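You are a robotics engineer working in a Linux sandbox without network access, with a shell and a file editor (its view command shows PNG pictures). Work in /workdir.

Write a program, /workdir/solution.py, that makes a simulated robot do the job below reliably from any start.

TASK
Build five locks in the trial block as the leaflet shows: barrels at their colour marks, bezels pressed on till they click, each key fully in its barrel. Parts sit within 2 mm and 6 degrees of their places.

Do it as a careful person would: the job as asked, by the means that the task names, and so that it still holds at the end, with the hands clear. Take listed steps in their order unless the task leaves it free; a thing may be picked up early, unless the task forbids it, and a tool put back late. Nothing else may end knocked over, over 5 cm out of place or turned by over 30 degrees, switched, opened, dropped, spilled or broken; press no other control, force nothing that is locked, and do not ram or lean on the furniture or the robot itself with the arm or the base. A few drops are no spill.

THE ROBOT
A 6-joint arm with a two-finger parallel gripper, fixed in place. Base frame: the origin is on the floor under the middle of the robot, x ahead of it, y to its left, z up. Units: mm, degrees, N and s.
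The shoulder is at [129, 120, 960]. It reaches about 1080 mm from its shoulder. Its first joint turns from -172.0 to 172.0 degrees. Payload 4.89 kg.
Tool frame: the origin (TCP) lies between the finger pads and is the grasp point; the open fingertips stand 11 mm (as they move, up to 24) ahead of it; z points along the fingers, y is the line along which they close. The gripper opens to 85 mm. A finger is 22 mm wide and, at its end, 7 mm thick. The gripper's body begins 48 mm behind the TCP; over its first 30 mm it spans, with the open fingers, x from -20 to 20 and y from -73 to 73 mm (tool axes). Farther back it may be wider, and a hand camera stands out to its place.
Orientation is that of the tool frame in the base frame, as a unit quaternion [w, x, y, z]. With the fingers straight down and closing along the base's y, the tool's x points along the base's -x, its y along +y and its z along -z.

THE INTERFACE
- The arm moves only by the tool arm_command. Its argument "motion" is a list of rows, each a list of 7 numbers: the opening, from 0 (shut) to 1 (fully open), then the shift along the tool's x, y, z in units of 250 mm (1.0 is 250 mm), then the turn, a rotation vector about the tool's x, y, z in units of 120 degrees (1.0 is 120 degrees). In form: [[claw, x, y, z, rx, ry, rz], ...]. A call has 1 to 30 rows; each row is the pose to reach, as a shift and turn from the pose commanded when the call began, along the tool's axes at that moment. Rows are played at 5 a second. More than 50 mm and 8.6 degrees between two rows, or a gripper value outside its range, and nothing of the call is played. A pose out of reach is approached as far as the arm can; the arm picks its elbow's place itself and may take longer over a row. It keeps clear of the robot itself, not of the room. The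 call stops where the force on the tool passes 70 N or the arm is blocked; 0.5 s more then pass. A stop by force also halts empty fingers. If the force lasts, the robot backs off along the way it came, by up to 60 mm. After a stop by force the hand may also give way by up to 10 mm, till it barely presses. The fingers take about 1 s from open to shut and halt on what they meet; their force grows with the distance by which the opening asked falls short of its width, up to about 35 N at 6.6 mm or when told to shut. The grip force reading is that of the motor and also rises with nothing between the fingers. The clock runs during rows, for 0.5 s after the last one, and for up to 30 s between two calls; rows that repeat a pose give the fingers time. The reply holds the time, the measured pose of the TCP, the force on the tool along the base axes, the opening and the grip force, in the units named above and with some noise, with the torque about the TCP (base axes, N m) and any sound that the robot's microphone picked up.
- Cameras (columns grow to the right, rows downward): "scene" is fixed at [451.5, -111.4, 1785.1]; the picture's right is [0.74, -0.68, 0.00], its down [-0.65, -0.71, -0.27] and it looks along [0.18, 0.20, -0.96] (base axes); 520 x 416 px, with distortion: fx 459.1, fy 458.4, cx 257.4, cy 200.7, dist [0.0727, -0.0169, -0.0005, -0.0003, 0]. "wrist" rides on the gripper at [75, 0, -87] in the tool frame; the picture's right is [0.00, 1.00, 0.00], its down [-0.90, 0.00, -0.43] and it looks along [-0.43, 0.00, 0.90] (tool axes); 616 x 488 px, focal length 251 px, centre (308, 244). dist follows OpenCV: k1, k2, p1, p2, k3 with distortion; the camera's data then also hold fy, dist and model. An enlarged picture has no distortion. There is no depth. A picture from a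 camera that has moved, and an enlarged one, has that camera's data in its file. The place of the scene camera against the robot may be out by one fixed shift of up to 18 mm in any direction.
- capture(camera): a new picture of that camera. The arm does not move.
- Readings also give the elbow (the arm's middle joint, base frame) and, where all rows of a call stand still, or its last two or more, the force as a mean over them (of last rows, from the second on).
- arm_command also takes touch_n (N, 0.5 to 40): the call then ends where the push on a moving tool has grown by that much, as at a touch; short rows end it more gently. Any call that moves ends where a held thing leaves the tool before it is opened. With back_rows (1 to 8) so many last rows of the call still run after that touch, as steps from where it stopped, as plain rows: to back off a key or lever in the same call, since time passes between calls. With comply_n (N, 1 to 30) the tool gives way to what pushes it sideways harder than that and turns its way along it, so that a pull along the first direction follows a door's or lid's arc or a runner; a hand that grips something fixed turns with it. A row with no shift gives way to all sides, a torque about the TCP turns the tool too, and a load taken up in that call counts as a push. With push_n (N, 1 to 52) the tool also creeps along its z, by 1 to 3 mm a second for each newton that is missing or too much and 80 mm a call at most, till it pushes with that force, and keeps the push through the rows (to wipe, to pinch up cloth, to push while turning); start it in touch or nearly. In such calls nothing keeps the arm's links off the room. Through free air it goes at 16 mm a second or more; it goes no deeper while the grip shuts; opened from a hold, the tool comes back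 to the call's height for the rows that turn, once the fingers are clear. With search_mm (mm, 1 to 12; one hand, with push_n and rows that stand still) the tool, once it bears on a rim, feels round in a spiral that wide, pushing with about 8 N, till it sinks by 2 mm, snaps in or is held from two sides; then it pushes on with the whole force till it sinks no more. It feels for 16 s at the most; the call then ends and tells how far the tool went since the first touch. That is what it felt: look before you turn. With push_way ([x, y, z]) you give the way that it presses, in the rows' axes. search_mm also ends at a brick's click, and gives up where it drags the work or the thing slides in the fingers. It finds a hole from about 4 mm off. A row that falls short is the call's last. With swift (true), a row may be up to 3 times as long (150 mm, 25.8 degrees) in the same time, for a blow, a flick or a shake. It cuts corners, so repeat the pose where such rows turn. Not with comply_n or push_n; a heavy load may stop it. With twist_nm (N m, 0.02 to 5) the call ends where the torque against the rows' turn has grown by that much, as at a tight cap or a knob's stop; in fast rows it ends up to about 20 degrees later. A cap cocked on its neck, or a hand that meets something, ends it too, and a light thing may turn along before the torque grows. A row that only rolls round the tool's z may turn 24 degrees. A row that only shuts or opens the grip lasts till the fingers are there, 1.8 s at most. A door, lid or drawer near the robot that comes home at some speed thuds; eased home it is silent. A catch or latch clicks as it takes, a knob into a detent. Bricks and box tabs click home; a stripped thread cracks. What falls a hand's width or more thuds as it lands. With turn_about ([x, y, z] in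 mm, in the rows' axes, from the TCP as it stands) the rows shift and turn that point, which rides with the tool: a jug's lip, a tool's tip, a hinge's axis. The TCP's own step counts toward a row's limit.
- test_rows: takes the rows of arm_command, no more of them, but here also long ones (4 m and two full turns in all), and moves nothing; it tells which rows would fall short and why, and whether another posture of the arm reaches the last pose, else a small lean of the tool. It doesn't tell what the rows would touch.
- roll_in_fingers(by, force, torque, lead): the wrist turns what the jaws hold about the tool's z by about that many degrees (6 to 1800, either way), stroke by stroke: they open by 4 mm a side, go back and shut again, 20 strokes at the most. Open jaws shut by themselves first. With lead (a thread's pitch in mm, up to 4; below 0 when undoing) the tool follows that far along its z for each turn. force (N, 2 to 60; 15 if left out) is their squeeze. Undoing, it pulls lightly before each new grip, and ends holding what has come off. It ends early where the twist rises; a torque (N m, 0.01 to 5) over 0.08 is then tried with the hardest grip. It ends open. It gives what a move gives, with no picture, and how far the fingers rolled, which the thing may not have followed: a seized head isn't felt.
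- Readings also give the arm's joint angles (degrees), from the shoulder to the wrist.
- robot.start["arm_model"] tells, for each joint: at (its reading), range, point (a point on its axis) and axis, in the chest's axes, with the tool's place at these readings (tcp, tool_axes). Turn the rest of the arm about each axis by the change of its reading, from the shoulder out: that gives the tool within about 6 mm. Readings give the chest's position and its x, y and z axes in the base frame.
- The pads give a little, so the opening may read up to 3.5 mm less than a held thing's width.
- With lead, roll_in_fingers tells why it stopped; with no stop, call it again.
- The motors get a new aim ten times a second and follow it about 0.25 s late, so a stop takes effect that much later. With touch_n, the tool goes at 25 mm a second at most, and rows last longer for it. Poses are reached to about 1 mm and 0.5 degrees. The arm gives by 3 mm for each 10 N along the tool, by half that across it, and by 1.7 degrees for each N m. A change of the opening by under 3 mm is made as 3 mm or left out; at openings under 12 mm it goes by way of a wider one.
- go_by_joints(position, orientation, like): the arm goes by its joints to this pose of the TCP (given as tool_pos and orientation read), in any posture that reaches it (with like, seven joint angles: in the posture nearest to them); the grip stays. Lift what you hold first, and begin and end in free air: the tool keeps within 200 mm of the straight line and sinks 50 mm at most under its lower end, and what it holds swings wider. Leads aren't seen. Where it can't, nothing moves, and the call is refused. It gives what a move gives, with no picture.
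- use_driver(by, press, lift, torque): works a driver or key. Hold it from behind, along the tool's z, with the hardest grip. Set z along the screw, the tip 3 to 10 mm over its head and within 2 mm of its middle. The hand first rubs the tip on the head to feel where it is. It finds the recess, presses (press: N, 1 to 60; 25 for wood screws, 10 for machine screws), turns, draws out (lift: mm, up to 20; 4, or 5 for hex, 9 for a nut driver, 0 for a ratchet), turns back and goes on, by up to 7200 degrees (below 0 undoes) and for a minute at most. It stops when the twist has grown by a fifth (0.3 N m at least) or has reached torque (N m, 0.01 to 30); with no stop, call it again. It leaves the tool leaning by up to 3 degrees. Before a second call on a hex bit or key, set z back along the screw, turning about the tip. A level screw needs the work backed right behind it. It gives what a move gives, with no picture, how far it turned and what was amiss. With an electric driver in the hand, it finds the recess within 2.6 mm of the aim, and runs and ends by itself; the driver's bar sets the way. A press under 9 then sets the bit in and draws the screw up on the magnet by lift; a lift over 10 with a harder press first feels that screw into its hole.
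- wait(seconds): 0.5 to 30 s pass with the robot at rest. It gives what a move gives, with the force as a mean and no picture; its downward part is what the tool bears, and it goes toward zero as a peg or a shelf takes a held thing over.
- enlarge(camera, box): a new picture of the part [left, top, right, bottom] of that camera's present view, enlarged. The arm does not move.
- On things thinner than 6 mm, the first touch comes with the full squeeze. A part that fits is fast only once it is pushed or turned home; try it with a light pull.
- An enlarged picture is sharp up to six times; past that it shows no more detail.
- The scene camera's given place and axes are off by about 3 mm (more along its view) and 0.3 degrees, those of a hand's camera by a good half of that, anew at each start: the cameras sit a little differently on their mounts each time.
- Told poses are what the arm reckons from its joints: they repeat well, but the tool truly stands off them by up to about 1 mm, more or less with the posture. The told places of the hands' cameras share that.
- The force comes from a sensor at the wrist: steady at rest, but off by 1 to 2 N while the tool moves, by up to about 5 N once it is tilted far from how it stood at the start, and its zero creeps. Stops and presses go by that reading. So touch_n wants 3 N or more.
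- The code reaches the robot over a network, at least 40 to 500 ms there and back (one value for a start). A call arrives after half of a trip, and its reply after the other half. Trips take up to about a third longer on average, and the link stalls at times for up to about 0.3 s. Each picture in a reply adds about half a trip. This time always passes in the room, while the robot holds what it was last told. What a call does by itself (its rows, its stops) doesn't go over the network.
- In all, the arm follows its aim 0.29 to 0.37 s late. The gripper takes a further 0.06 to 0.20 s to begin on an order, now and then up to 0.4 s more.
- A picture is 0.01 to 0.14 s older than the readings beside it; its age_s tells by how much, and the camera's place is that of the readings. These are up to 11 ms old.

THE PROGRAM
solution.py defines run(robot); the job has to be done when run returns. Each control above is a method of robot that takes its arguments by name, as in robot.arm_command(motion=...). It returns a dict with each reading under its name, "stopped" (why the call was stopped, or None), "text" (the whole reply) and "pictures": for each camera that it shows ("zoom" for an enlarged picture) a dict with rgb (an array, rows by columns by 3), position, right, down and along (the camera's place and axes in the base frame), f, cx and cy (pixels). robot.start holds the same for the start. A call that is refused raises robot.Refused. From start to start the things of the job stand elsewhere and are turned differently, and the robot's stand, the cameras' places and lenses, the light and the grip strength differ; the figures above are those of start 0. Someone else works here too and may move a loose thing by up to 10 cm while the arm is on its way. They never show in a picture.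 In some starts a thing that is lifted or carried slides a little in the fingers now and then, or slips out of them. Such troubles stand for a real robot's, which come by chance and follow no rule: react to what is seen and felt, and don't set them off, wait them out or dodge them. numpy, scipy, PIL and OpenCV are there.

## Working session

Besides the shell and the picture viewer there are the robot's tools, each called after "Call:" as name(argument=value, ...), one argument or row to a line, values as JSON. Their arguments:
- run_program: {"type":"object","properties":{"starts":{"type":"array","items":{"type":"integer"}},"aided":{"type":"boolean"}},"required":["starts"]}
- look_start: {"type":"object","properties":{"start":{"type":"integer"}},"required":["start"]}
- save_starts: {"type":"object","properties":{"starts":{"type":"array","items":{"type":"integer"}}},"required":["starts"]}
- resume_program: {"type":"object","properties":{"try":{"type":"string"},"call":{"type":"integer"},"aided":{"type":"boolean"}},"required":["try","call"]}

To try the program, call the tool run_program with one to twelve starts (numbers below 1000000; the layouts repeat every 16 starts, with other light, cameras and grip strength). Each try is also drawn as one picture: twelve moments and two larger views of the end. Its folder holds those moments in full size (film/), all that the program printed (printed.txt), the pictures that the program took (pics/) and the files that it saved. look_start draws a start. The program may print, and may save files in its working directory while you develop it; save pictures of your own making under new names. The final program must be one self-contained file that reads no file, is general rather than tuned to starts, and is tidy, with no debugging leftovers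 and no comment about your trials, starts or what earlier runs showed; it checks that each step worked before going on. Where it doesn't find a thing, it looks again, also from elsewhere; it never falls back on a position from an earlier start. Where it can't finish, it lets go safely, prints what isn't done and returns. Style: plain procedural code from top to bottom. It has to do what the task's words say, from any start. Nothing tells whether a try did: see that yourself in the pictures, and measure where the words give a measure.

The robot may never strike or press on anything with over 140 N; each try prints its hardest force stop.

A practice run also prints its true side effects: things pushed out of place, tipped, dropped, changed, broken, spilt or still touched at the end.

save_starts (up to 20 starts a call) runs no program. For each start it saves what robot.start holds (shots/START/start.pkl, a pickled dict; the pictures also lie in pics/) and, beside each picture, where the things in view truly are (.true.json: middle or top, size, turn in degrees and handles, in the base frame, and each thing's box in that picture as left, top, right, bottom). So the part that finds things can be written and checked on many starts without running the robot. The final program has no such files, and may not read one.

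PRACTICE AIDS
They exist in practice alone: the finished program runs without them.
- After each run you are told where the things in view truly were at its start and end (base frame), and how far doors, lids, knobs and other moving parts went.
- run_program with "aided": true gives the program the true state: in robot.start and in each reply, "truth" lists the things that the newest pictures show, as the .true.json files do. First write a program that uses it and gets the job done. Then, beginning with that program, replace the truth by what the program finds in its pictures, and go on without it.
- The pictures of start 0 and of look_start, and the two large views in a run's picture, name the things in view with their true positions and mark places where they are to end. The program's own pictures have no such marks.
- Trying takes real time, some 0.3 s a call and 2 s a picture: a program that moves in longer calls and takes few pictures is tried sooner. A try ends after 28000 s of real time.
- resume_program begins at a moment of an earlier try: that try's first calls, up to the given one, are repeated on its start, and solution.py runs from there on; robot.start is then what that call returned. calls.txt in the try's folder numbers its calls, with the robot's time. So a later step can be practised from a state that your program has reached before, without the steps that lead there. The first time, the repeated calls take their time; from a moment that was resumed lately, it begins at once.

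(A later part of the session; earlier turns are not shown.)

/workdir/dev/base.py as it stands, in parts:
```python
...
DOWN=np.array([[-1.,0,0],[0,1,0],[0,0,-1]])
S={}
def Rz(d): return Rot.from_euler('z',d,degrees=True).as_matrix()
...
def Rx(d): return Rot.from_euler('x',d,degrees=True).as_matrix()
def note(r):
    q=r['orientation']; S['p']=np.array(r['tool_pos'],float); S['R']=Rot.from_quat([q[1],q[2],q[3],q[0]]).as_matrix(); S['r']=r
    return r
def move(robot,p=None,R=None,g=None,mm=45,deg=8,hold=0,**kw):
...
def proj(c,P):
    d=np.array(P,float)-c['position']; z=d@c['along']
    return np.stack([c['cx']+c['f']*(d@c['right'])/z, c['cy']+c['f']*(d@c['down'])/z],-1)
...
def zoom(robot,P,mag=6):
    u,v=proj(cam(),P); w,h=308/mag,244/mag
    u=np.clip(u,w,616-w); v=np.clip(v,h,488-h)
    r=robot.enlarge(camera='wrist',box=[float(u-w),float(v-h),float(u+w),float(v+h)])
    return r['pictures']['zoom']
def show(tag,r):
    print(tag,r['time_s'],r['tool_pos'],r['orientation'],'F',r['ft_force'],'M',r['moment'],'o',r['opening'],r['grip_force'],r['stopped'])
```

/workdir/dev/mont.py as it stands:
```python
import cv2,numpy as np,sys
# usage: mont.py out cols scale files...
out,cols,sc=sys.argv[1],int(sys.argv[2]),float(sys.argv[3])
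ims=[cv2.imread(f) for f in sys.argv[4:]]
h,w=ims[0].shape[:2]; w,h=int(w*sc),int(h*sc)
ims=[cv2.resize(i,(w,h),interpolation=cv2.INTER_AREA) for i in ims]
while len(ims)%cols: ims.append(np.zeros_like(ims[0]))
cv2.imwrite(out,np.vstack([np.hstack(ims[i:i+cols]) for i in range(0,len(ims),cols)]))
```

Call:
run_program(
  starts=[0],
)

```text
start 0: the program ran to its end; ended at 57 s after 35 calls; force stops 0; side effects: none; picture: runs/005_start0/film.png
truly, at the start (base frame, mm): lock housing middle [723.0, -56.0, 750.0], turned -171.0 degrees; red barrel middle [579.0, 40.0, 756.0], turned 59.0 degrees; lock housing middle [753.0, 167.0, 752.0], turned 24.0 degrees; yellow barrel middle [694.0, 264.0, 756.0], turned 95.0 degrees; lock housing middle [551.0, 124.0, 752.0], turned -27.0 degrees; green barrel middle [668.0, -79.0, 756.0], turned 12.0 degrees; lock housing middle [709.0, -85.0, 752.0], turned 75.0 degrees; blue barrel middle [654.0, 108.0, 764.0], turned -16.0 degrees; lock housing middle [599.0, 248.0, 752.0], turned 122.0 degrees; white barrel middle [583.0, 125.0, 747.0], turned 85.0 degrees; chrome bezel middle [605.0, -57.0, 745.0], turned -122.0 degrees; red trial key middle [731.0, -262.0, 776.0], turned -80.0 degrees; chrome bezel middle [660.0, -198.0, 753.0], turned -44.0 degrees; yellow trial key middle [749.0, -360.0, 776.0], turned -80.0 degrees; chrome bezel middle [591.0, -237.0, 745.0], turned 153.0 degrees; green trial key middle [723.0, -213.0, 776.0], turned -80.0 degrees
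truly, at the end (base frame, mm): lock housing middle [723.0, -56.0, 750.0], turned -171.0 degrees; lock housing middle [753.0, 167.0, 752.0], turned 24.0 degrees; yellow barrel middle [694.0, 264.0, 756.0], turned 95.0 degrees; lock housing middle [551.0, 124.0, 752.0], turned -27.0 degrees; green barrel middle [668.0, -79.0, 756.0], turned 12.0 degrees; lock housing middle [709.0, -85.0, 752.0], turned 75.0 degrees; blue barrel middle [654.0, 108.0, 764.0], turned -16.0 degrees; lock housing middle [599.0, 248.0, 752.0], turned 122.0 degrees; white barrel middle [583.0, 125.0, 747.0], turned 85.0 degrees; chrome bezel middle [605.0, -57.0, 745.0], turned -122.0 degrees; red trial key middle [731.0, -262.0, 776.0], turned -80.0 degrees; chrome bezel middle [660.0, -198.0, 753.0], turned -44.0 degrees; yellow trial key middle [749.0, -360.0, 776.0], turned -80.0 degrees; chrome bezel middle [591.0, -237.0, 745.0], turned 153.0 degrees; green trial key middle [723.0, -213.0, 776.0], turned -80.0 degrees; chrome bezel middle [671.0, -322.0, 753.0], turned -80.0 degrees
9.9, 899.6] [0.0, 0.0, 1.0, 0.0] F [0.2, 0.1, 0.2] M [0.0, 0.03, 0.02] o 14.8 0.0 None
g0 13.7 [639.0, -399.9, 899.6] [0.0, 0.0, 1.0, 0.0] F [0.3, 0.0, 0.2] M [0.01, 0.04, 0.02] o 0.0 28.2 None
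touch0 18.9 [600.1, -420.0, 763.8] [0.0, 0.0, 1.0, 0.0] F [0.1, 0.1, 0.8] M [-0.03, 0.0, 0.02] o 0.0 28.2 stopped in row 12: the force on the tool changed by as much as was asked; the commanded pose now lies on the row's line, as far along as the tool got
  wait 20.5 [600.2, -420.1, 763.7] [0.0, 0.0, 1.0, 0.0] F [0.1, 0.1, 0.7] M [-0.03, 0.0, 0.01] o 0.0 28.0 None
touch28 25.0 [600.1, -419.8, 763.6] [0.0, 0.0, 1.0, 0.0] F [0.1, 0.2, 0.9] M [-0.02, 0.01, 0.0] o 28.0 0.0 stopped in row 11: the force on the tool changed by as much as was asked; the commanded pose now lies on the row's line, as far along as the tool got
  wait 26.6 [600.2, -419.8, 763.6] [0.0, 0.0, 1.0, 0.0] F [0.1, 0.1, 0.5] M [-0.02, 0.01, 0.0] o 28.0 0.0 None
touch50 31.3 [599.9, -420.0, 760.8] [0.0, 0.0, 1.0, 0.0] F [0.1, 0.4, 0.9] M [-0.05, 0.0, 0.02] o 50.1 0.1 stopped in row 12: the force on the tool changed by as much as was asked; the commanded pose now lies on the row's line, as far along as the tool got
  wait 32.9 [600.0, -420.0, 760.8] [0.0, 0.0, 1.0, 0.0] F [0.2, 0.2, 0.8] M [-0.02, 0.02, 0.01] o 50.1 0.0 None
time_s: 32.9
tool_pos: [600.0, -420.0, 760.8]
orientation: [0.0, 0.0, 1.0, 0.0]
ft_force: [0.2, 0.2, 0.8]
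mean force: [0.16, 0.22, 0.85]
moment: [-0.02, 0.02, 0.01]
opening: 50.1
grip_force: 0.0
joint angles: [-49.2, 42.5, 0.0, 91.1, 133.6, 90.0, -49.2]
elbow: [253.0, -213.0, 1272.8]
chest position: [-0.0, 0.0, 960.0]
chest axes: [[1.0, 0.0, 0.0], [0.0, 1.0, 0.0], [0.0, 0.0, 1.0]]
yaw-120 38.2 [806.4, -40.7, 838.0] [0.0, 0.866, 0.5, -0.002] F [-0.1, -0.2, 0.4] M [0.03, 0.0, -0.01] o 84.8 0.0 None
[-13.4, 43.5, 0.0, 75.1, 118.4, 90.2, 106.6]
yaw-60 41.2 [806.0, -40.4, 837.9] [-0.001, 0.499, 0.866, 0.001] F [0.0, 0.0, 0.7] M [0.01, -0.02, 0.0] o 84.8 0.0 None
[-13.5, 43.4, 0.0, 75.4, 118.7, 89.9, 46.4]
yaw0 44.1 [805.9, -40.2, 838.4] [0.002, 0.002, 1.0, 0.002] F [-0.2, 0.0, 0.3] M [0.02, -0.03, -0.01] o 84.8 0.1 None
[-13.5, 43.2, 0.0, 75.7, 119.1, 89.8, -13.3]
yaw60 47.0 [806.4, -39.7, 838.1] [-0.001, -0.5, 0.866, 0.0] F [-0.1, 0.0, 0.4] M [-0.01, -0.03, -0.01] o 84.8 0.1 None
[-13.3, 43.4, 0.0, 75.3, 118.6, 90.1, -73.3]
yaw120 49.8 [806.4, -39.8, 838.1] [0.002, 0.866, -0.499, -0.001] F [0.1, -0.2, 0.2] M [0.03, 0.0, 0.02] o 84.8 0.1 None
[-13.3, 43.4, 0.0, 75.3, 118.6, 90.1, -133.5]
```

```bash
cd /workdir; ls runs/005_start0; python3 dev/mont.py pics/a.png 4 0.75 $(ls runs/005_start0/pics/*zoom.png | head -12)
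```

```text
calls.txt
film
film.png
log.pkl
pics
printed.txt
solution.py
```

View /workdir/pics/a.png

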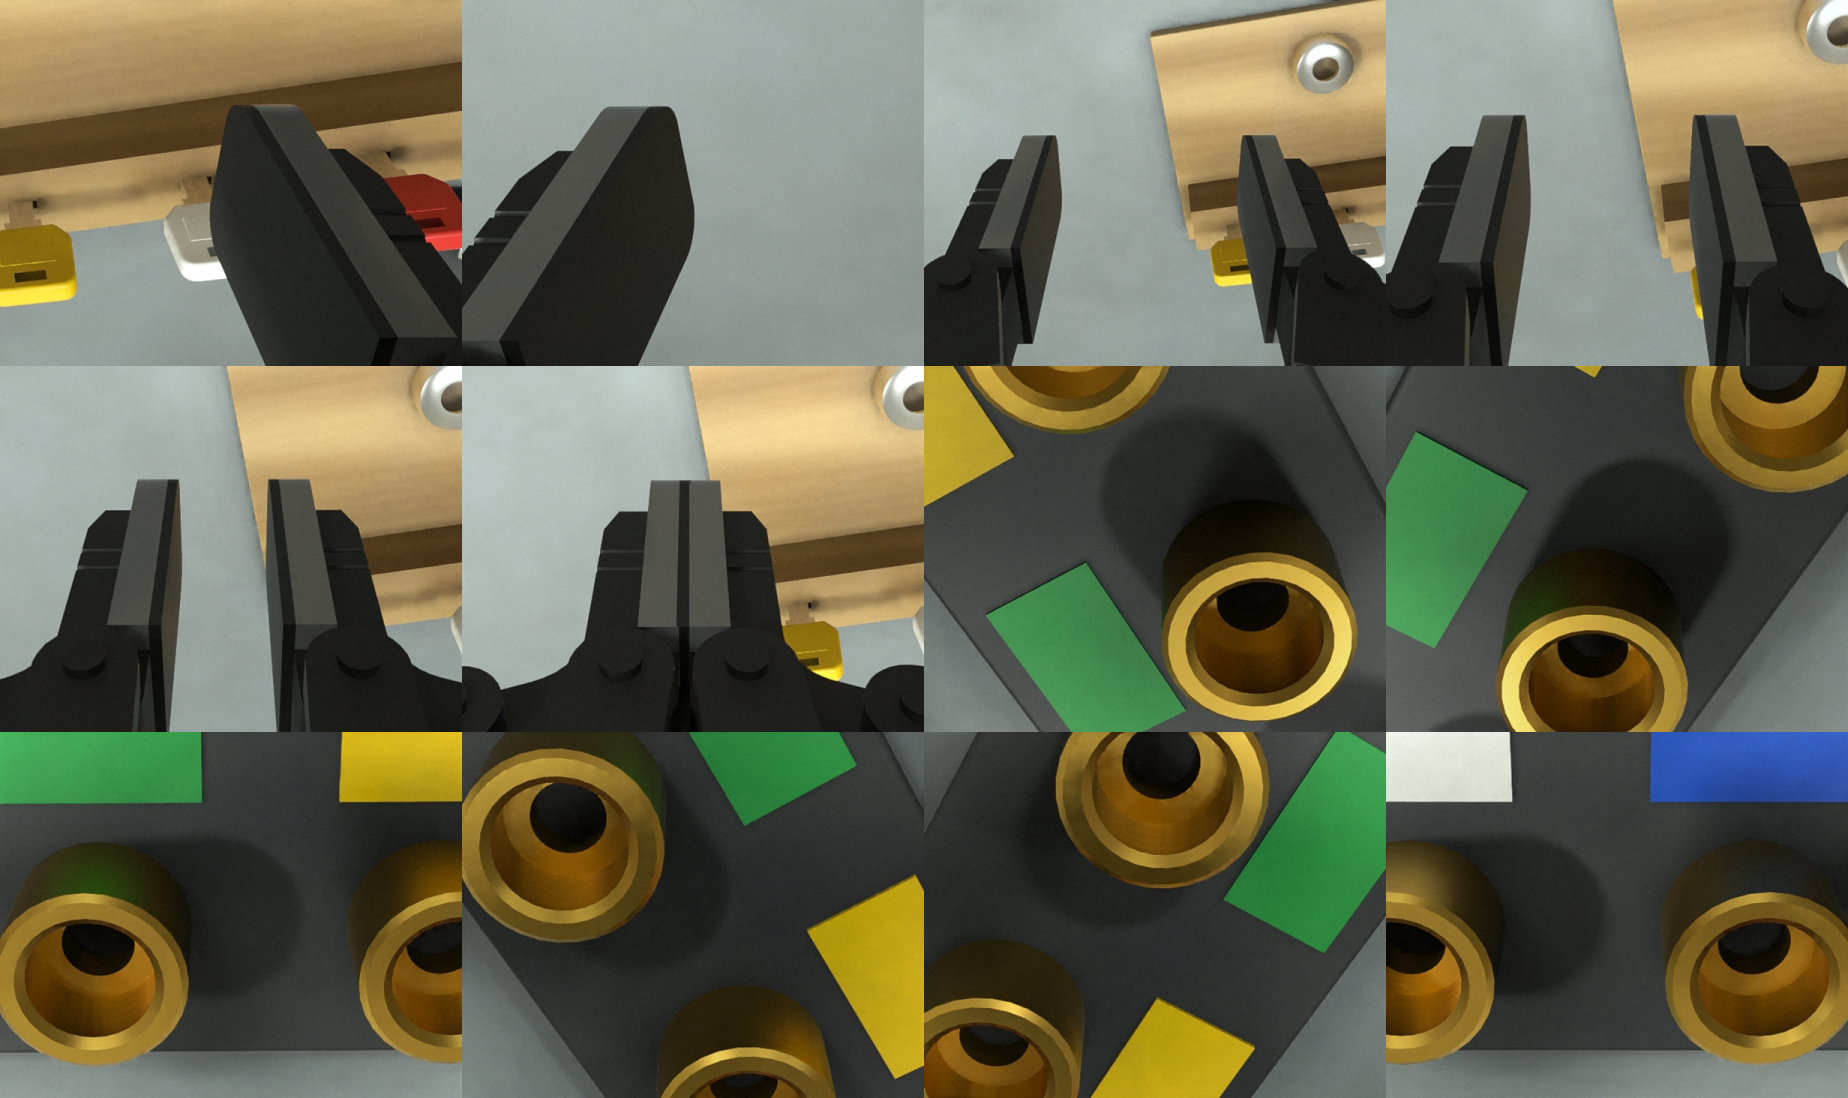

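```bash
cd /workdir; cat runs/005_start0/printed.txt | head -5; python3 -c "
import pickle,numpy as np
from scipy.spatial.transform import Rotation as Rot
np.set_printoptions(precision=2,suppress=True,linewidth=150)
def rel(r,c):
    q=r['orientation']; R=Rot.from_quat([q[1],q[2],q[3],q[0]]).as_matrix()
    A=np.array([c['right'],c['down'],c['along']])
    A0=np.array([[0,1,0],[-.9036,0,-.4285],[-.4285,0,.9036]])
    return R.T@(c['position']-r['tool_pos']), Rot.from_matrix((A@R).T@A0).as_rotvec(degrees=True)
for s in range(0,16,2):
    d=pickle.load(open(f'shots/{s}/start.pkl','rb'))
    print(s,*rel(d,d['pictures']['wrist']))
for e in pickle.load(open('runs/005_start0/log.pkl','rb')):
    print(e['tag'],*rel(e['r'],e['pic']),e['pic']['f'],e['pic']['cx'],e['pic']['cy'])
"
```

```text
g40 5.9 [639.0, -399.9, 899.6] [0.0, 0.0, 1.0, 0.0] F [0.3, 0.1, 0.1] M [0.0, 0.06, 0.02] o 40.9 0.2 None
g28 8.6 [639.0, -399.9, 899.6] [0.0, 0.0, 1.0, 0.0] F [0.3, 0.1, 0.3] M [-0.01, 0.04, 0.02] o 27.7 0.1 None
g15 11.0 [639.0, -399.9, 899.6] [0.0, 0.0, 1.0, 0.0] F [0.2, 0.1, 0.2] M [0.0, 0.03, 0.02] o 14.8 0.0 None
g0 13.7 [639.0, -399.9, 899.6] [0.0, 0.0, 1.0, 0.0] F [0.3, 0.0, 0.2] M [0.01, 0.04, 0.02] o 0.0 28.2 None
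touch0 18.9 [600.1, -420.0, 763.8] [0.0, 0.0, 1.0, 0.0] F [0.1, 0.1, 0.8] M [-0.03, 0.0, 0.02] o 0.0 28.2 stopped in row 12: the force on the tool changed by as much as was asked; the commanded pose now lies on the row's line, as far along as the tool got
0 [ 74.8   0.5 -87.6] [-0.05  0.   -0.02]
2 [ 75.4  -0.2 -87.3] [0.   0.04 0.07]
4 [ 75.2  -0.2 -87.3] [ 0.05 -0.22  0.01]
6 [ 75.   -0.5 -87.2] [ 0.05 -0.18  0.04]
8 [ 75.23  -0.35 -87.15] [ 0.01 -0.07 -0.06]
10 [ 75.1   -0.45 -87.5 ] [ 0.02 -0.13 -0.02]
12 [ 75.    0.  -87.4] [ 0.   -0.15  0.02]
14 [ 75.4  -0.3 -87.1] [-0.04 -0.12  0.08]
f85+ [ 74.4   0.5 -87.3] [-0.05 -0.01 -0.01] 1252.9 -148.5 -64.0
f85- [ 74.4   0.6 -87.4] [-0.04 -0.02 -0.01] 1252.9 764.5 -64.0
f40 [ 74.5   0.4 -87.3] [-0.05 -0.01 -0.01] 751.5 308.0 98.5
f28 [ 74.5   0.4 -87.3] [-0.05 -0.01 -0.01] 1002.3 308.0 50.0
f15 [ 74.5   0.4 -87.3] [-0.05 -0.01 -0.01] 1002.3 308.0 50.0
f0 [ 74.5   0.4 -87.3] [-0.05 -0.01 -0.01] 1002.3 308.0 50.0
sock-120 [ 75.85   0.32 -87.16] [ 0.1  -0.15 -0.03] 1504.0 312.8 244.9
sock-60 [ 75.8    0.52 -87.29] [ 0.06 -0.01 -0.06] 1504.0 306.8 240.7
sock0 [ 74.66   0.85 -87.1 ] [ 0.02  0.   -0.04] 1502.9 308.9 242.5
sock60 [ 74.44   0.16 -87.37] [-0.12 -0.12 -0.  ] 1502.2 307.1 242.8
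sock120 [ 74.76  -0.33 -87.48] [ 0.03 -0.16 -0.06] 1502.2 306.8 239.8
sockd-100 [ 74.95   0.48 -87.4 ] [-0.1  -0.05 -0.01] 1504.0 306.8 237.1
sockd100 [ 74.75   0.58 -87.4 ] [-0.11 -0.06 -0.02] 1502.2 307.7 242.2
```

```bash
cd /workdir; cat > dev/v0.py <<'EOF'
import numpy as np, cv2, pickle, json, glob
from scipy.spatial.transform import Rotation as Rot
np.set_printoptions(precision=2,suppress=True,linewidth=160)
def mk(p):
    img=np.sqrt(p['rgb'].astype(np.float32)+8)*16
    A=np.array([p['right'],p['down'],p['along']],float); u,_,vt=np.linalg.svd(A)
    return dict(rgb=p['rgb'],img=cv2.GaussianBlur(img,(0,0),0.8),pos=np.array(p['position'],float),axes=u@vt,f=p['f'],c=np.array([p['cx'],p['cy']])-.5)
def load(f):
    p=json.load(open(f[:-4]+'.json')); p['rgb']=cv2.imread(f)[...,::-1].copy(); return mk(p)
def project(v,P):
    d=(P-v['pos'])@v['axes'].T
    return v['f']*d[...,:2]/d[...,2:]+v['c']
def samp(img,q):
    sh=q.shape[:-1]; q=q.reshape(-1,sh[-1],2).astype(np.float32)
    return cv2.remap(img,q[...,0],q[...,1],cv2.INTER_LINEAR,borderMode=cv2.BORDER_REPLICATE).reshape(*sh,-1)
def edges(v,P,T,reach):
    q=project(v,P); t=project(v,P+.05*T)-q; t/=np.linalg.norm(t,axis=1,keepdims=True); n=t[:,::-1]*[1,-1]
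    s=np.arange(-int(reach*2)-3,int(reach*2)+4)*.5
    pr=sum(samp(v['img'],q[:,None]+s[None,:,None]*n[:,None]+k*t[:,None]) for k in(-2,-1,0,1,2))/5
    g=np.linalg.norm(pr[:,4:]-pr[:,:-4],axis=2)/2; s=s[2:-2]
    pk=(g[:,1:-1]>=g[:,:-2])&(g[:,1:-1]>g[:,2:])
    w=pk*g[:,1:-1]/(g[:,1:-1]+6)*np.exp(-(s[1:-1]/reach)**2)
    i=w.argmax(1)+1; k=np.arange(len(P)); a,b,c=g[k,i-1],g[k,i],g[k,i+1]
    off=s[i]+.5*np.clip(.5*(a-c)/np.minimum(a-2*b+c,-1e-6),-.5,.5)
    ok=(w.max(1)>0)&(q>3).all(1)&(q<np.array(v['img'].shape[1::-1])-4).all(1)
    return q+off[:,None]*n,n,ok*b**2/(b**2+16)
def ring(r,z,n=72):
    a=np.arange(n)*2*np.pi/n
    return np.c_[r*np.cos(a),r*np.sin(a),np.full(n,z)],np.c_[-np.sin(a),np.cos(a),0*a]
def fit(fun,x,reaches,prior=None,verbose=False):
    """fun(x)-> list of (view,P,T)"""
    x=np.array(x,float); x0=x.copy()
    for reach in reaches:
        items=fun(x); E=[edges(v,P,T,reach) for v,P,T in items]
        res=lambda x: np.concatenate([((project(v,P)-e[0])*e[1]).sum(1) for (v,P,T),e in zip(fun(x),E)])
        w0=np.concatenate([e[2] for e in E]); r=res(x)
        J=np.array([(res(x+1e-3*d)-r)/1e-3 for d in np.eye(len(x))]).T
        dx=np.zeros(len(x)); L=np.diag(np.full(len(x),1e-3) if prior is None else np.array(prior,float))
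        for it in range(4):
            w=w0/(1+((r+J@dx)/(reach/3))**2)
            dx=-np.linalg.solve(J.T@(J*w[:,None])+L,J.T@(w*r)+L@(x-x0))
        x+=dx
    r=res(x)
    return x,np.sqrt((w*r*r).sum()/w.sum()),(w0*(abs(r)<1)).mean()
def mount(v,m):
    w=dict(v); w['axes']=Rot.from_rotvec(np.array(m[3:])/100).as_matrix()@v['axes']; w['pos']=v['pos']+np.array(m[:3])@v['axes']; return w
def draw(items):
    out=[]
    for v,P,T in items:
        im=v['rgb'][...,::-1].copy()
        for q in project(v,P): cv2.circle(im,(int(round(q[0]*8)),int(round(q[1]*8))),7,(255,0,255),-1,cv2.LINE_AA,3)
        out.append(im)
    return out
def mont(ims,cols,path,sc=1):
    ims=[cv2.resize(i,None,fx=sc,fy=sc,interpolation=cv2.INTER_AREA) for i in ims]
    while len(ims)%cols: ims.append(np.zeros_like(ims[0]))
    cv2.imwrite(path,np.vstack([np.hstack(ims[i:i+cols]) for i in range(0,len(ims),cols)]))
EOF
cat > dev/t1.py <<'EOF'
import sys; sys.path.insert(0,'dev')
from v0 import *
L=[e for e in pickle.load(open('runs/005_start0/log.pkl','rb')) if e['tag'].startswith('sock')]
V=[mk(e['pic']) for e in L[:5]]+[load('runs/003_start0/pics/'+f) for f in sorted(__import__('os').listdir('runs/003_start0/pics')) if f.endswith('zoom.png')][6:8]
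# per view coarse search
def score(v,c,rs):
    P=np.vstack([ring(r,z,36)[0] for r,z in rs]); T=np.vstack([ring(r,z,36)[1] for r,z in rs])
    g=cv2.GaussianBlur(v['img'],(0,0),1.5); gx=cv2.Sobel(g,-1,1,0)/8; gy=cv2.Sobel(g,-1,0,1)/8
    a,b,cc=(gx*gx).sum(2),(gy*gy).sum(2),(gx*gy).sum(2); F=np.dstack([a-b,2*cc])/(a+b+4)[...,None]
    Q=project(v,c[:,None]+P); t=project(v,c[:,None]+P+.05*T)-Q; t/=np.linalg.norm(t,axis=2,keepdims=True)
    f=samp(F.astype(np.float32),Q)
    return (f[...,0]*(t[...,1]**2-t[...,0]**2)-f[...,1]*2*t[...,0]*t[...,1]).mean(1)
g=np.stack(np.meshgrid(np.arange(798,816,.3),np.arange(-60,-42,.3),[768.]),-1).reshape(-1,3)
for v in V:
    s=score(v,g,[(14.8,-1),(13.8,0),(11.6,0),(10.2,-1.5)]); c=g[s.argmax()]
    def fun(x):
        R=[ring(x[2],-1),ring(x[3],0),ring(x[4],0),ring(x[5],-1.5)]
        return [(v,np.vstack([r[0] for r in R])+[x[0],x[1],768],np.vstack([r[1] for r in R]))]
    print(c,s.max(),*fit(fun,[c[0],c[1],14.8,13.8,11.6,10.2],[5,4,3,3,2,2]))
EOF
python3 dev/t1.py
```

```text
[809.7 -59.4 768. ] 0.377820592354732 [809.72 -59.45  14.44  14.07  11.73  10.08] 0.692391437121556 0.22879304
[812.7 -60.  768. ] 0.24478250864063977 [812.71 -60.01  14.79  13.54  11.55  10.62] 0.696323056692682 0.15550046
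[814.8 -59.1 768. ] 0.2575514258937452 [815.04 -59.25  14.76  14.06  11.67  10.24] 0.6791171133299654 0.15902378
[815.7 -58.5 768. ] 0.2808203567609034 [816.02 -58.44  14.81  13.74  11.53  10.28] 0.7232827915844485 0.15852846
[814.2 -56.4 768. ] 0.3365990220223304 [814.8  -56.74  15.01  14.75  11.99  10.48] 0.36798547180784885 0.5637702
[813.3 -57.9 768. ] 0.2436196907347664 [813.48 -57.99  14.81  14.13  11.64  10.38] 0.6311523141039229 0.13441564
[801.6 -58.8 768. ] 0.20932670756207575 [801.68 -58.89  14.32  13.46  11.48  10.36] 0.6427896377954079 0.17818949
```

```bash
cd /workdir; cat >> dev/v0.py <<'EOF'
def field(v,s=1.5):
    g=cv2.GaussianBlur(v['img'],(0,0),s); gx=cv2.Sobel(g,-1,1,0)/8; gy=cv2.Sobel(g,-1,0,1)/8
    a,b,cc=(gx*gx).sum(2),(gy*gy).sum(2),(gx*gy).sum(2); return (np.dstack([a-b,2*cc])/(a+b+4)[...,None]).astype(np.float32)
def score(v,c,P,T,s=1.5):
    F=field(v,s)
    Q=project(v,c[:,None]+P); t=project(v,c[:,None]+P+.05*T)-Q; t/=np.linalg.norm(t,axis=2,keepdims=True)
    f=samp(F,Q)
    return (f[...,0]*(t[...,1]**2-t[...,0]**2)-f[...,1]*2*t[...,0]*t[...,1]).mean(1)
def rings(rs,n=72):
    R=[ring(r,z,n) for r,z in rs]; return np.vstack([r[0] for r in R]),np.vstack([r[1] for r in R])
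def grid(*ax): return np.stack(np.meshgrid(*ax),-1).reshape(-1,len(ax))
EOF
cat > dev/t1.py <<'EOF'
import sys; sys.path.insert(0,'dev')
from v0 import *
L=[e for e in pickle.load(open('runs/005_start0/log.pkl','rb')) if e['tag'].startswith('sock')]
V=[mk(e['pic']) for e in L[:5]]+[load(f) for f in sorted(glob.glob('runs/003_start0/pics/*zoom.png'))[7:8]]
g=grid(np.arange(805,825,.3),np.arange(-68,-50,.3),[768.])
C=[]
for v in V:
    s=score(v,g,*rings([(15,-1),(14,0),(12,0),(10.4,-1.5)],36)); c=g[s.argmax()]
    def fun(x):
        P,T=rings([(x[2],-1),(x[3],0),(x[4],0),(x[5],-1.5)])
        return [(v,P+[x[0],x[1],768],T)]
    r=fit(fun,[c[0],c[1],15,14,12,10.4],[5,4,3,3,2,2]); print(c,s.max(),*r); C.append(r[0])
EOF
python3 dev/t1.py
```

```text
[812.2 -63.2 768. ] 0.7425050110080339 [812.36 -62.87  15.19  14.76  11.92  10.44] 0.31146221636770627 0.7766751
[815.5 -63.5 768. ] 0.4455630768782978 [815.66 -64.04  15.84  14.76  11.93  10.45] 0.2603735852230476 0.6686983
[819.1 -62.  768. ] 0.5756145714162183 [818.94 -61.85  14.38  14.74  11.94  10.45] 0.3381286014102889 0.6669145
[818.5 -57.8 768. ] 0.581767770633659 [818.42 -58.03  15.17  14.74  11.97  10.47] 0.2860641545209464 0.71218723
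[814.6 -56.6 768. ] 0.4179759177589224 [814.8  -56.74  15.01  14.75  11.99  10.48] 0.3661858082007494 0.57150376
[821.8 -61.7 768. ] 0.6532098785126226 [821.54 -61.83  15.74  14.68  11.89  10.43] 0.357896287827297 0.8563192
```

```bash
cd /workdir; cat >> dev/t1.py <<'EOF'
from scipy.optimize import least_squares
# bundle on centres
Q=[project(v,np.array([c[0],c[1],768.])) for v,c in zip(V,C)]
r=least_squares(lambda x:np.r_[np.concatenate([project(mount(v,x[3:]),x[:3])-q for v,q in zip(V,Q)]),x[3:]*[.1,.1,.1,.5,.5,.5]],[816,-60,768,0,0,0,0,0,0])
print(r.x,r.fun)
def fun(x):
    P,T=rings([(x[9],0),(x[10],0),(x[11],x[12])])
    return [(mount(v,x[3:9]),P+x[:3],T) for v in V]
x,rms,fr=fit(fun,[*r.x,14.7,11.9,10.4,-1.5],[5,4,3,3,2,2],prior=[0,0,0,1,1,1,25,25,25,0,0,0,0]); print(x,rms,fr)
# ring strength map
W=[mount(v,x[3:9]) for v in V]; F=[field(v,.7) for v in W]
out=[]
rs=np.arange(4,18,.1); zs=np.arange(-24,2,.1)
M=np.zeros((len(zs),len(rs)))
for v,f in zip(W,F):
    P,T=ring(1,0,48)
    for i,z in enumerate(zs):
        X=x[:3]+P[None]*rs[:,None,None]+[0,0,z]; Q=project(v,X); t=project(v,X+.05*T)-Q; t/=np.linalg.norm(t,axis=2,keepdims=True)
        g=samp(f,Q); M[i]+=(g[...,0]*(t[...,1]**2-t[...,0]**2)-g[...,1]*2*t[...,0]*t[...,1]).mean(1)/len(W)
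from scipy.ndimage import maximum_filter
for i,j in zip(*np.nonzero((M==maximum_filter(M,9))&(M>.12))): print('r %.1f z %.1f s %.2f'%(rs[j],zs[i],M[i,j]))
EOF
python3 dev/t1.py | tail -n +7
```

```text
[814.83 -59.17 781.66   1.08   1.03  -2.8    1.12  -0.15   0.01] [-0.77 -0.66  1.16  1.06 -0.35 -0.24 -0.22 -0.81  0.2   0.7   0.   -0.04  0.11  0.1  -0.28  0.56 -0.08  0.01]
[814.73 -58.73 782.74   0.58   1.77  -1.66   1.25  -0.44   0.23  14.58  11.14   9.83  -1.38] 0.6344606305970675 0.3961171
r 12.6 z -24.0 s 0.17
r 14.5 z -19.3 s 0.32
r 5.6 z -18.7 s 0.20
r 5.3 z -17.8 s 0.16
r 5.0 z -17.2 s 0.16
r 11.5 z -15.7 s 0.13
r 16.0 z -15.1 s 0.14
r 16.7 z -14.0 s 0.13
r 16.8 z -13.5 s 0.13
r 15.8 z -13.1 s 0.12
r 14.7 z -12.7 s 0.16
r 17.2 z -12.7 s 0.13
r 5.6 z -12.2 s 0.62
r 8.6 z -12.0 s 0.21
r 9.4 z -11.7 s 0.29
r 14.6 z -10.7 s 0.18
r 5.1 z -10.6 s 0.48
r 8.4 z -9.3 s 0.26
r 10.2 z -9.0 s 0.18
r 5.7 z -8.9 s 0.26
r 12.0 z -8.5 s 0.15
r 14.6 z -8.1 s 0.21
r 6.0 z -8.0 s 0.24
r 9.3 z -7.8 s 0.19
r 10.8 z -7.7 s 0.20
r 6.7 z -7.6 s 0.24
r 14.6 z -7.2 s 0.20
r 12.2 z -7.1 s 0.21
r 9.8 z -6.8 s 0.21
r 7.2 z -6.7 s 0.24
r 17.5 z -6.6 s 0.14
r 14.4 z -6.2 s 0.20
r 8.9 z -5.9 s 0.20
r 16.9 z -5.7 s 0.15
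r 7.7 z -5.4 s 0.23
r 14.7 z -4.6 s 0.20
r 12.4 z -4.5 s 0.29
r 16.4 z -4.4 s 0.16
r 15.4 z -4.1 s 0.18
r 11.4 z -3.5 s 0.29
r 13.6 z -2.7 s 0.35
r 12.6 z -1.6 s 0.27
r 9.7 z -0.8 s 0.73
r 14.6 z -0.6 s 0.71
r 11.0 z 0.7 s 0.76
r 13.6 z 0.8 s 0.66
```

```bash
cd /workdir; sed -i 's/x,rms,fr=fit(fun,\[\*r.x,14.7,11.9,10.4,-1.5\]/x,rms,fr=fit(fun,[*r.x,13.75,11.1,9.75,-1.4]/; s/(M>.12)/(M>.3)/; s/zs=np.arange(-24,2,.1)/zs=np.arange(-34,2,.1)/' dev/t1.py; python3 dev/t1.py | tail -n +7
```

```text
[814.83 -59.17 781.66   1.08   1.03  -2.8    1.12  -0.15   0.01] [-0.77 -0.66  1.16  1.06 -0.35 -0.24 -0.22 -0.81  0.2   0.7   0.   -0.04  0.11  0.1  -0.28  0.56 -0.08  0.01]
[814.91 -59.3  779.79   1.13   0.97  -2.23   0.63  -0.11   0.03  13.94  11.29   9.89  -1.48] 0.397314913028708 0.7132639
r 14.9 z -20.9 s 0.35
r 5.7 z -13.4 s 0.66
r 9.6 z -13.2 s 0.32
r 11.5 z -5.3 s 0.31
r 13.7 z -4.2 s 0.31
r 9.5 z -3.9 s 0.36
r 9.9 z -1.7 s 0.84
r 15.0 z -1.2 s 0.79
r 13.9 z -0.2 s 0.72
r 11.3 z -0.1 s 0.83
```

```bash
cd /workdir; cat >> dev/v0.py <<'EOF'
def rect(v,c,yaw,w,h,s=20,gridl=True):
    a=np.radians(yaw); ex=np.array([np.cos(a),np.sin(a),0]); ey=np.array([np.sin(a),-np.cos(a),0])
    X,Y=np.meshgrid((np.arange(w*s)+.5)/s-w/2,(np.arange(h*s)+.5)/s-h/2)
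    im=samp(v['rgb'][...,::-1].copy(),project(v,np.array(c,float)+X[...,None]*ex+Y[...,None]*ey)).copy()
    if gridl:
        for k in range(0,w+1): cv2.line(im,(k*s,0),(k*s,12 if k%5==0 else 6),(0,0,255),1)
        for k in range(0,h+1): cv2.line(im,(0,k*s),(12 if k%5==0 else 6,k*s),(0,0,255),1)
    return im
M0=[1.13,.97,-2.23,.63,-.11,.03]
EOF
cat > dev/t2.py <<'EOF'
import sys; sys.path.insert(0,'dev')
from v0 import *
V=[mount(load(f),M0) for f in sorted(glob.glob('runs/003_start0/pics/*zoom.png'))]
mont([rect(V[2],[723,-56,750.3],99,40,30),rect(V[4],[583,125,747],-5,40,30),rect(V[0],[709,-85,764],75,40,30),rect(V[3],[668,-79,773],12,40,30)],2,'pics/a.png')
EOF
python3 dev/t2.py
```

```text
(no output)
```

View /workdir/pics/a.png

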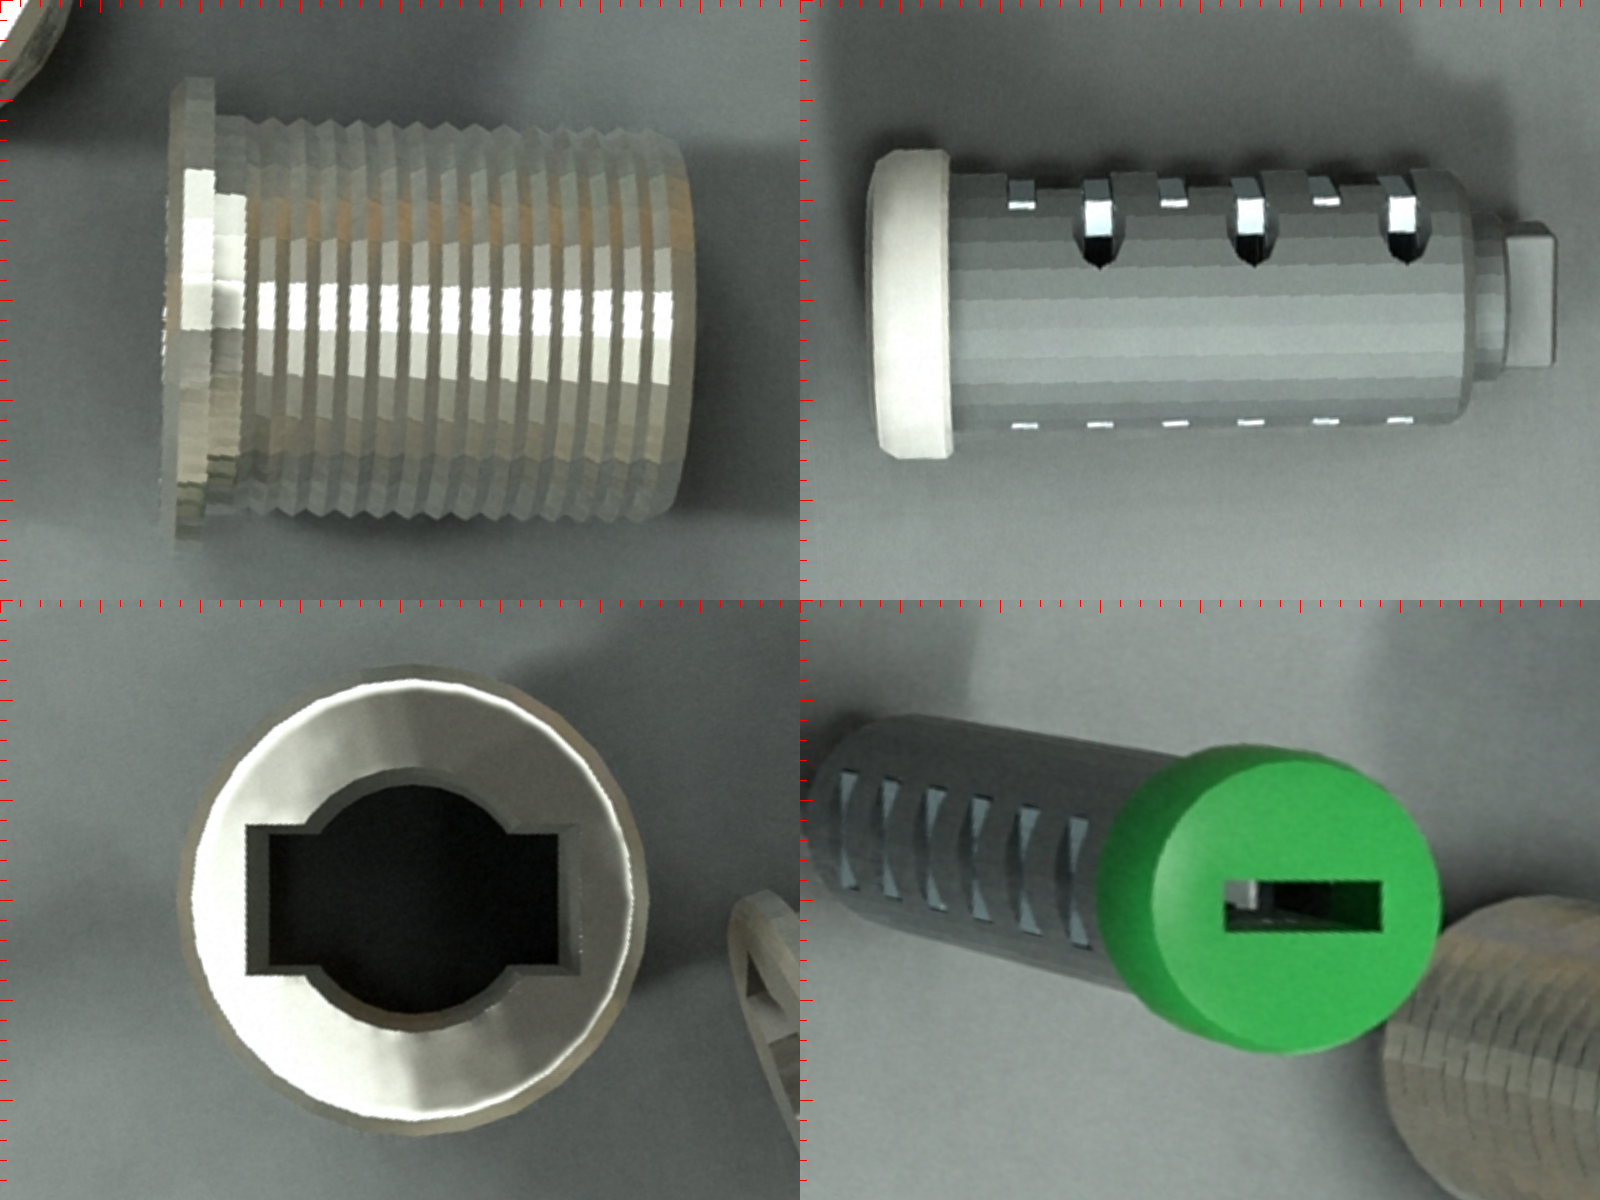

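```bash
cd /workdir; cat dev/base.py > solution.py; cat >> solution.py <<'EOF'
LOG=[]
def keep(tag,z):
    LOG.append(dict(tag=tag,pic=z,r={k:v for k,v in S['r'].items() if k not in('pictures','text')}))
def zt(robot,Pt,mag,tag):
    keep(tag,zoom(robot,S['p']+S['R']@np.array(Pt,float),mag))
def step(robot,d,w=(0,0,0),n=1,**kw):
    return note(robot.arm_command(motion=[[S['g']/85,*[v/250 for v in d],*[v/120 for v in w]]]*n,**kw))
def run(robot):
    note(robot.start); S['g']=85
    r=move(robot,[700,-300,900],DOWN); show('arrive',r)
    for k in range(2): show('wait',note(robot.wait(seconds=.5)))
    for k in range(2): show('zero',step(robot,[0,0,0]))
    for k in range(4): show('x.2',step(robot,[-.2,0,0]))
    for k in range(3): show('x-.2',step(robot,[.2,0,0]))
    for k in range(3): show('y.3',step(robot,[0,.3,0],n=2))
    for k in range(2): show('z5',step(robot,[0,0,5],n=2))
    for k in range(2): show('z-20',step(robot,[0,0,-20],n=2))
    for k in range(2): show('z20',step(robot,[0,0,20],n=2))
    for k in range(2): show('r.3',step(robot,[0,0,0],[0,.3,0],n=2))
    # key: side views, then take it
    K=np.array([749,-360,790.])
    for yaw in (10,100):
        move(robot,K+[0,0,75],Rz(yaw)@DOWN,hold=2); keep('key%d'%yaw,zoom(robot,K-[0,0,5],5))
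    move(robot,K+[0,0,60],Rz(100)@DOWN,g=20,hold=3)
    show('down',move(robot,K+[0,0,20],mm=10,hold=1))
    show('shut',move(robot,g=0,hold=5))
    show('up',move(robot,K+[0,0,70],mm=10,hold=1))
    zt(robot,[0,0,40],5,'heldkey')
    for y in (100,10):
        move(robot,R=Rz(y)@DOWN,hold=2)
        c=robot.start['pictures']['scene']; u,v=proj(c,S['p']-[0,0,35]); 
        keep('scene',robot.enlarge(camera='scene',box=[u-43,v-35,u+43,v+35])['pictures']['zoom'])
    move(robot,[680,-250,930],Rz(90)@DOWN@Rx(-80),hold=2)
    u,v=proj(c,S['p']+S['R']@[0,0,35])
    keep('scene',robot.enlarge(camera='scene',box=[u-43,v-35,u+43,v+35])['pictures']['zoom'])
    pickle.dump(LOG,open('log.pkl','wb'))
EOF
```

```text
(no output)
```

Call:
run_program(
  starts=[0],
)

```text
start 0: the program ran to its end; ended at 45 s after 38 calls; force stops 0; side effects: ls key1 is still touched; picture: runs/006_start0/film.png
truly, at the start (base frame, mm): lock housing middle [723.0, -56.0, 750.0], turned -171.0 degrees; red barrel middle [579.0, 40.0, 756.0], turned 59.0 degrees; lock housing middle [753.0, 167.0, 752.0], turned 24.0 degrees; yellow barrel middle [694.0, 264.0, 756.0], turned 95.0 degrees; lock housing middle [551.0, 124.0, 752.0], turned -27.0 degrees; green barrel middle [668.0, -79.0, 756.0], turned 12.0 degrees; lock housing middle [709.0, -85.0, 752.0], turned 75.0 degrees; blue barrel middle [654.0, 108.0, 764.0], turned -16.0 degrees; lock housing middle [599.0, 248.0, 752.0], turned 122.0 degrees; white barrel middle [583.0, 125.0, 747.0], turned 85.0 degrees; chrome bezel middle [605.0, -57.0, 745.0], turned -122.0 degrees; red trial key middle [731.0, -262.0, 776.0], turned -80.0 degrees; chrome bezel middle [660.0, -198.0, 753.0], turned -44.0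 degrees; yellow trial key middle [749.0, -360.0, 776.0], turned -80.0 degrees; chrome bezel middle [591.0, -237.0, 745.0], turned 153.0 degrees; green trial key middle [723.0, -213.0, 776.0], turned -80.0 degrees
truly, at the end (base frame, mm): lock housing middle [723.0, -56.0, 750.0], turned -171.0 degrees; red barrel middle [579.0, 40.0, 756.0], turned 59.0 degrees; lock housing middle [753.0, 167.0, 752.0], turned 24.0 degrees; yellow barrel middle [694.0, 264.0, 756.0], turned 95.0 degrees; lock housing middle [551.0, 124.0, 752.0], turned -27.0 degrees; green barrel middle [668.0, -79.0, 756.0], turned 12.0 degrees; lock housing middle [709.0, -85.0, 752.0], turned 75.0 degrees; blue barrel middle [654.0, 108.0, 764.0], turned -16.0 degrees; lock housing middle [599.0, 248.0, 752.0], turned 122.0 degrees; white barrel middle [583.0, 125.0, 747.0], turned 85.0 degrees; chrome bezel middle [605.0, -57.0, 745.0], turned -122.0 degrees; red trial key middle [732.0, -262.0, 776.0], turned -80.0 degrees; chrome bezel middle [660.0, -198.0, 753.0], turned -44.0 degrees; yellow trial key middle [692.0, -296.0, 870.0], turned -131.0 degrees; chrome bezel middle [591.0, -237.0, 745.0], turned 153.0 degrees; green trial key middle [723.0, -213.0, 776.0], turned -80.0 degrees
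 0.0] F [0.0, -0.2, 0.5] M [0.04, -0.01, 0.0] o 85.1 0.0 None
zero 6.0 [699.6, -300.0, 899.6] [0.0, 0.0, 1.0, 0.0] F [-0.2, -0.1, 0.5] M [0.03, -0.02, 0.01] o 85.1 0.0 None
x.2 7.0 [699.6, -299.9, 899.6] [0.0, 0.0, 1.0, 0.0] F [0.1, -0.3, 0.5] M [0.05, 0.02, 0.01] o 85.1 0.1 None
x.2 7.9 [699.6, -300.0, 899.6] [0.0, 0.0, 1.0, 0.0] F [0.1, -0.2, 0.5] M [0.03, 0.02, 0.0] o 85.1 0.1 None
x.2 8.8 [699.6, -299.9, 899.6] [0.0, 0.0, 1.0, 0.0] F [0.0, -0.3, 0.5] M [0.04, 0.01, 0.01] o 85.1 0.2 None
x.2 9.7 [700.6, -300.8, 899.7] [0.0, 0.0, 1.0, 0.0] F [-0.1, -0.2, 0.4] M [0.02, 0.0, 0.01] o 85.1 0.1 None
x-.2 10.5 [700.7, -300.8, 899.7] [0.0, 0.0, 1.0, 0.0] F [0.1, -0.1, 0.5] M [0.02, 0.02, 0.01] o 85.1 0.2 None
x-.2 11.4 [700.0, -300.2, 899.8] [0.0, 0.0, 1.0, 0.0] F [0.1, 0.0, 0.7] M [0.02, 0.01, 0.0] o 85.1 0.0 None
x-.2 12.3 [700.0, -300.1, 899.7] [0.0, 0.0, 1.0, 0.0] F [0.2, 0.0, 0.6] M [0.01, 0.03, 0.0] o 85.1 0.1 None
y.3 13.4 [700.0, -300.1, 899.7] [0.0, 0.0, 1.0, 0.0] F [0.1, 0.1, 0.5] M [0.01, 0.01, 0.0] o 85.1 0.1 None
y.3 14.5 [700.0, -300.2, 899.7] [0.0, 0.0, 1.0, 0.0] F [0.2, -0.2, 0.5] M [0.04, 0.02, -0.01] o 85.1 0.1 None
y.3 15.6 [700.5, -299.2, 899.7] [0.0, 0.0, 1.0, 0.0] F [-0.2, -0.2, 0.6] M [0.03, -0.04, 0.0] o 85.1 0.2 None
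z5 16.7 [700.2, -298.8, 894.8] [0.0, 0.0, 1.0, 0.0] F [0.2, -0.1, 0.6] M [0.01, 0.03, -0.01] o 85.1 0.1 None
z5 17.8 [700.1, -298.8, 890.4] [0.0, 0.0, 1.0, 0.0] F [0.2, -0.3, 0.3] M [0.02, 0.0, 0.0] o 85.1 0.1 None
z-20 19.0 [699.5, -299.7, 910.0] [0.0, 0.0, 1.0, 0.0] F [0.0, -0.6, -0.2] M [0.07, 0.0, -0.01] o 85.1 0.1 None
z-20 20.1 [700.1, -298.4, 930.0] [0.0, 0.0, 1.0, 0.0] F [0.0, -0.3, 0.3] M [0.04, -0.02, -0.01] o 85.1 0.0 None
z20 21.1 [699.8, -299.4, 910.2] [0.0, 0.0, 1.0, 0.0] F [0.2, -0.2, 0.7] M [0.04, 0.03, 0.01] o 85.1 0.1 None
z20 22.2 [699.8, -299.4, 890.4] [0.0, 0.0, 1.0, 0.0] F [-0.1, 0.1, 0.5] M [-0.01, -0.01, -0.02] o 85.1 0.2 None
r.3 23.4 [699.8, -299.4, 890.4] [0.0, 0.0, 1.0, 0.0] F [0.2, 0.1, 0.6] M [0.0, 0.03, -0.02] o 85.1 0.0 None
r.3 24.5 [700.0, -299.3, 890.4] [-0.006, 0.0, 1.0, 0.0] F [0.1, 0.4, 0.8] M [-0.05, 0.01, -0.01] o 85.1 0.0 None
down 33.0 [749.2, -360.0, 810.9] [-0.002, 0.766, -0.643, -0.001] F [0.0, 0.0, 0.5] M [-0.01, -0.01, 0.01] o 19.9 0.1 None
shut 35.5 [749.0, -360.1, 809.9] [-0.002, 0.766, -0.643, -0.001] F [-0.9, 0.0, 0.6] M [-0.04, -0.04, 0.02] o 5.9 33.8 None
up 37.6 [748.9, -359.7, 860.7] [-0.002, 0.766, -0.643, 0.0] F [0.3, -0.6, -0.1] M [0.08, 0.05, -0.01] o 5.9 33.6 None
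```

```bash
cd /workdir; python3 dev/mont.py pics/a.png 3 0.8 $(ls runs/006_start0/pics/*zoom.png); cat dev/base.py > solution.py; cat >> solution.py <<'EOF'
def step(robot,ds,**kw):
    r=note(robot.arm_command(motion=[[S['g']/85,*[float(v)/250 for v in d],0,0,0] for d in ds],**kw))
    S['c']=S['c']+DOWN@np.array(ds[-1],float)
    w=Rot.from_matrix(S['R']@DOWN.T).as_rotvec(degrees=True)
    return np.r_[S['p']-S['c'],w]
def run(robot):
    np.set_printoptions(precision=1,suppress=True,linewidth=200)
    note(robot.start); S['g']=85; S['c']=S['p'].copy()
    step(robot,[np.array([-300,50,120])*k/8 for k in range(1,9)])
    rng=np.random.default_rng(0)
    out=[]
    for name,n,hold,kw in (('fast',1,0,{}),('hold3',1,3,{}),('rows5',5,0,{}),('rows12',12,0,{}),('rows25',25,0,{}),('touch1',1,0,dict(touch_n=5)),('touch5',5,0,dict(touch_n=5)),('touch12',12,0,dict(touch_n=5))):
        E=[]
        for k in range(6):
            step(robot,[[*rng.normal(0,4,2),-10]])
            E.append(step(robot,[[0,0,10*min(1,i/n)] for i in range(1,n+1+hold)],**kw))
        E=np.array(E); out.append('%s mean %s sd %s'%(name,E.mean(0).round(2).tolist(),E.std(0).round(2).tolist()))
        print(name,E[:,:3].round(1).tolist())
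    print('\n'.join(out))
EOF
```

```text
(no output)
```

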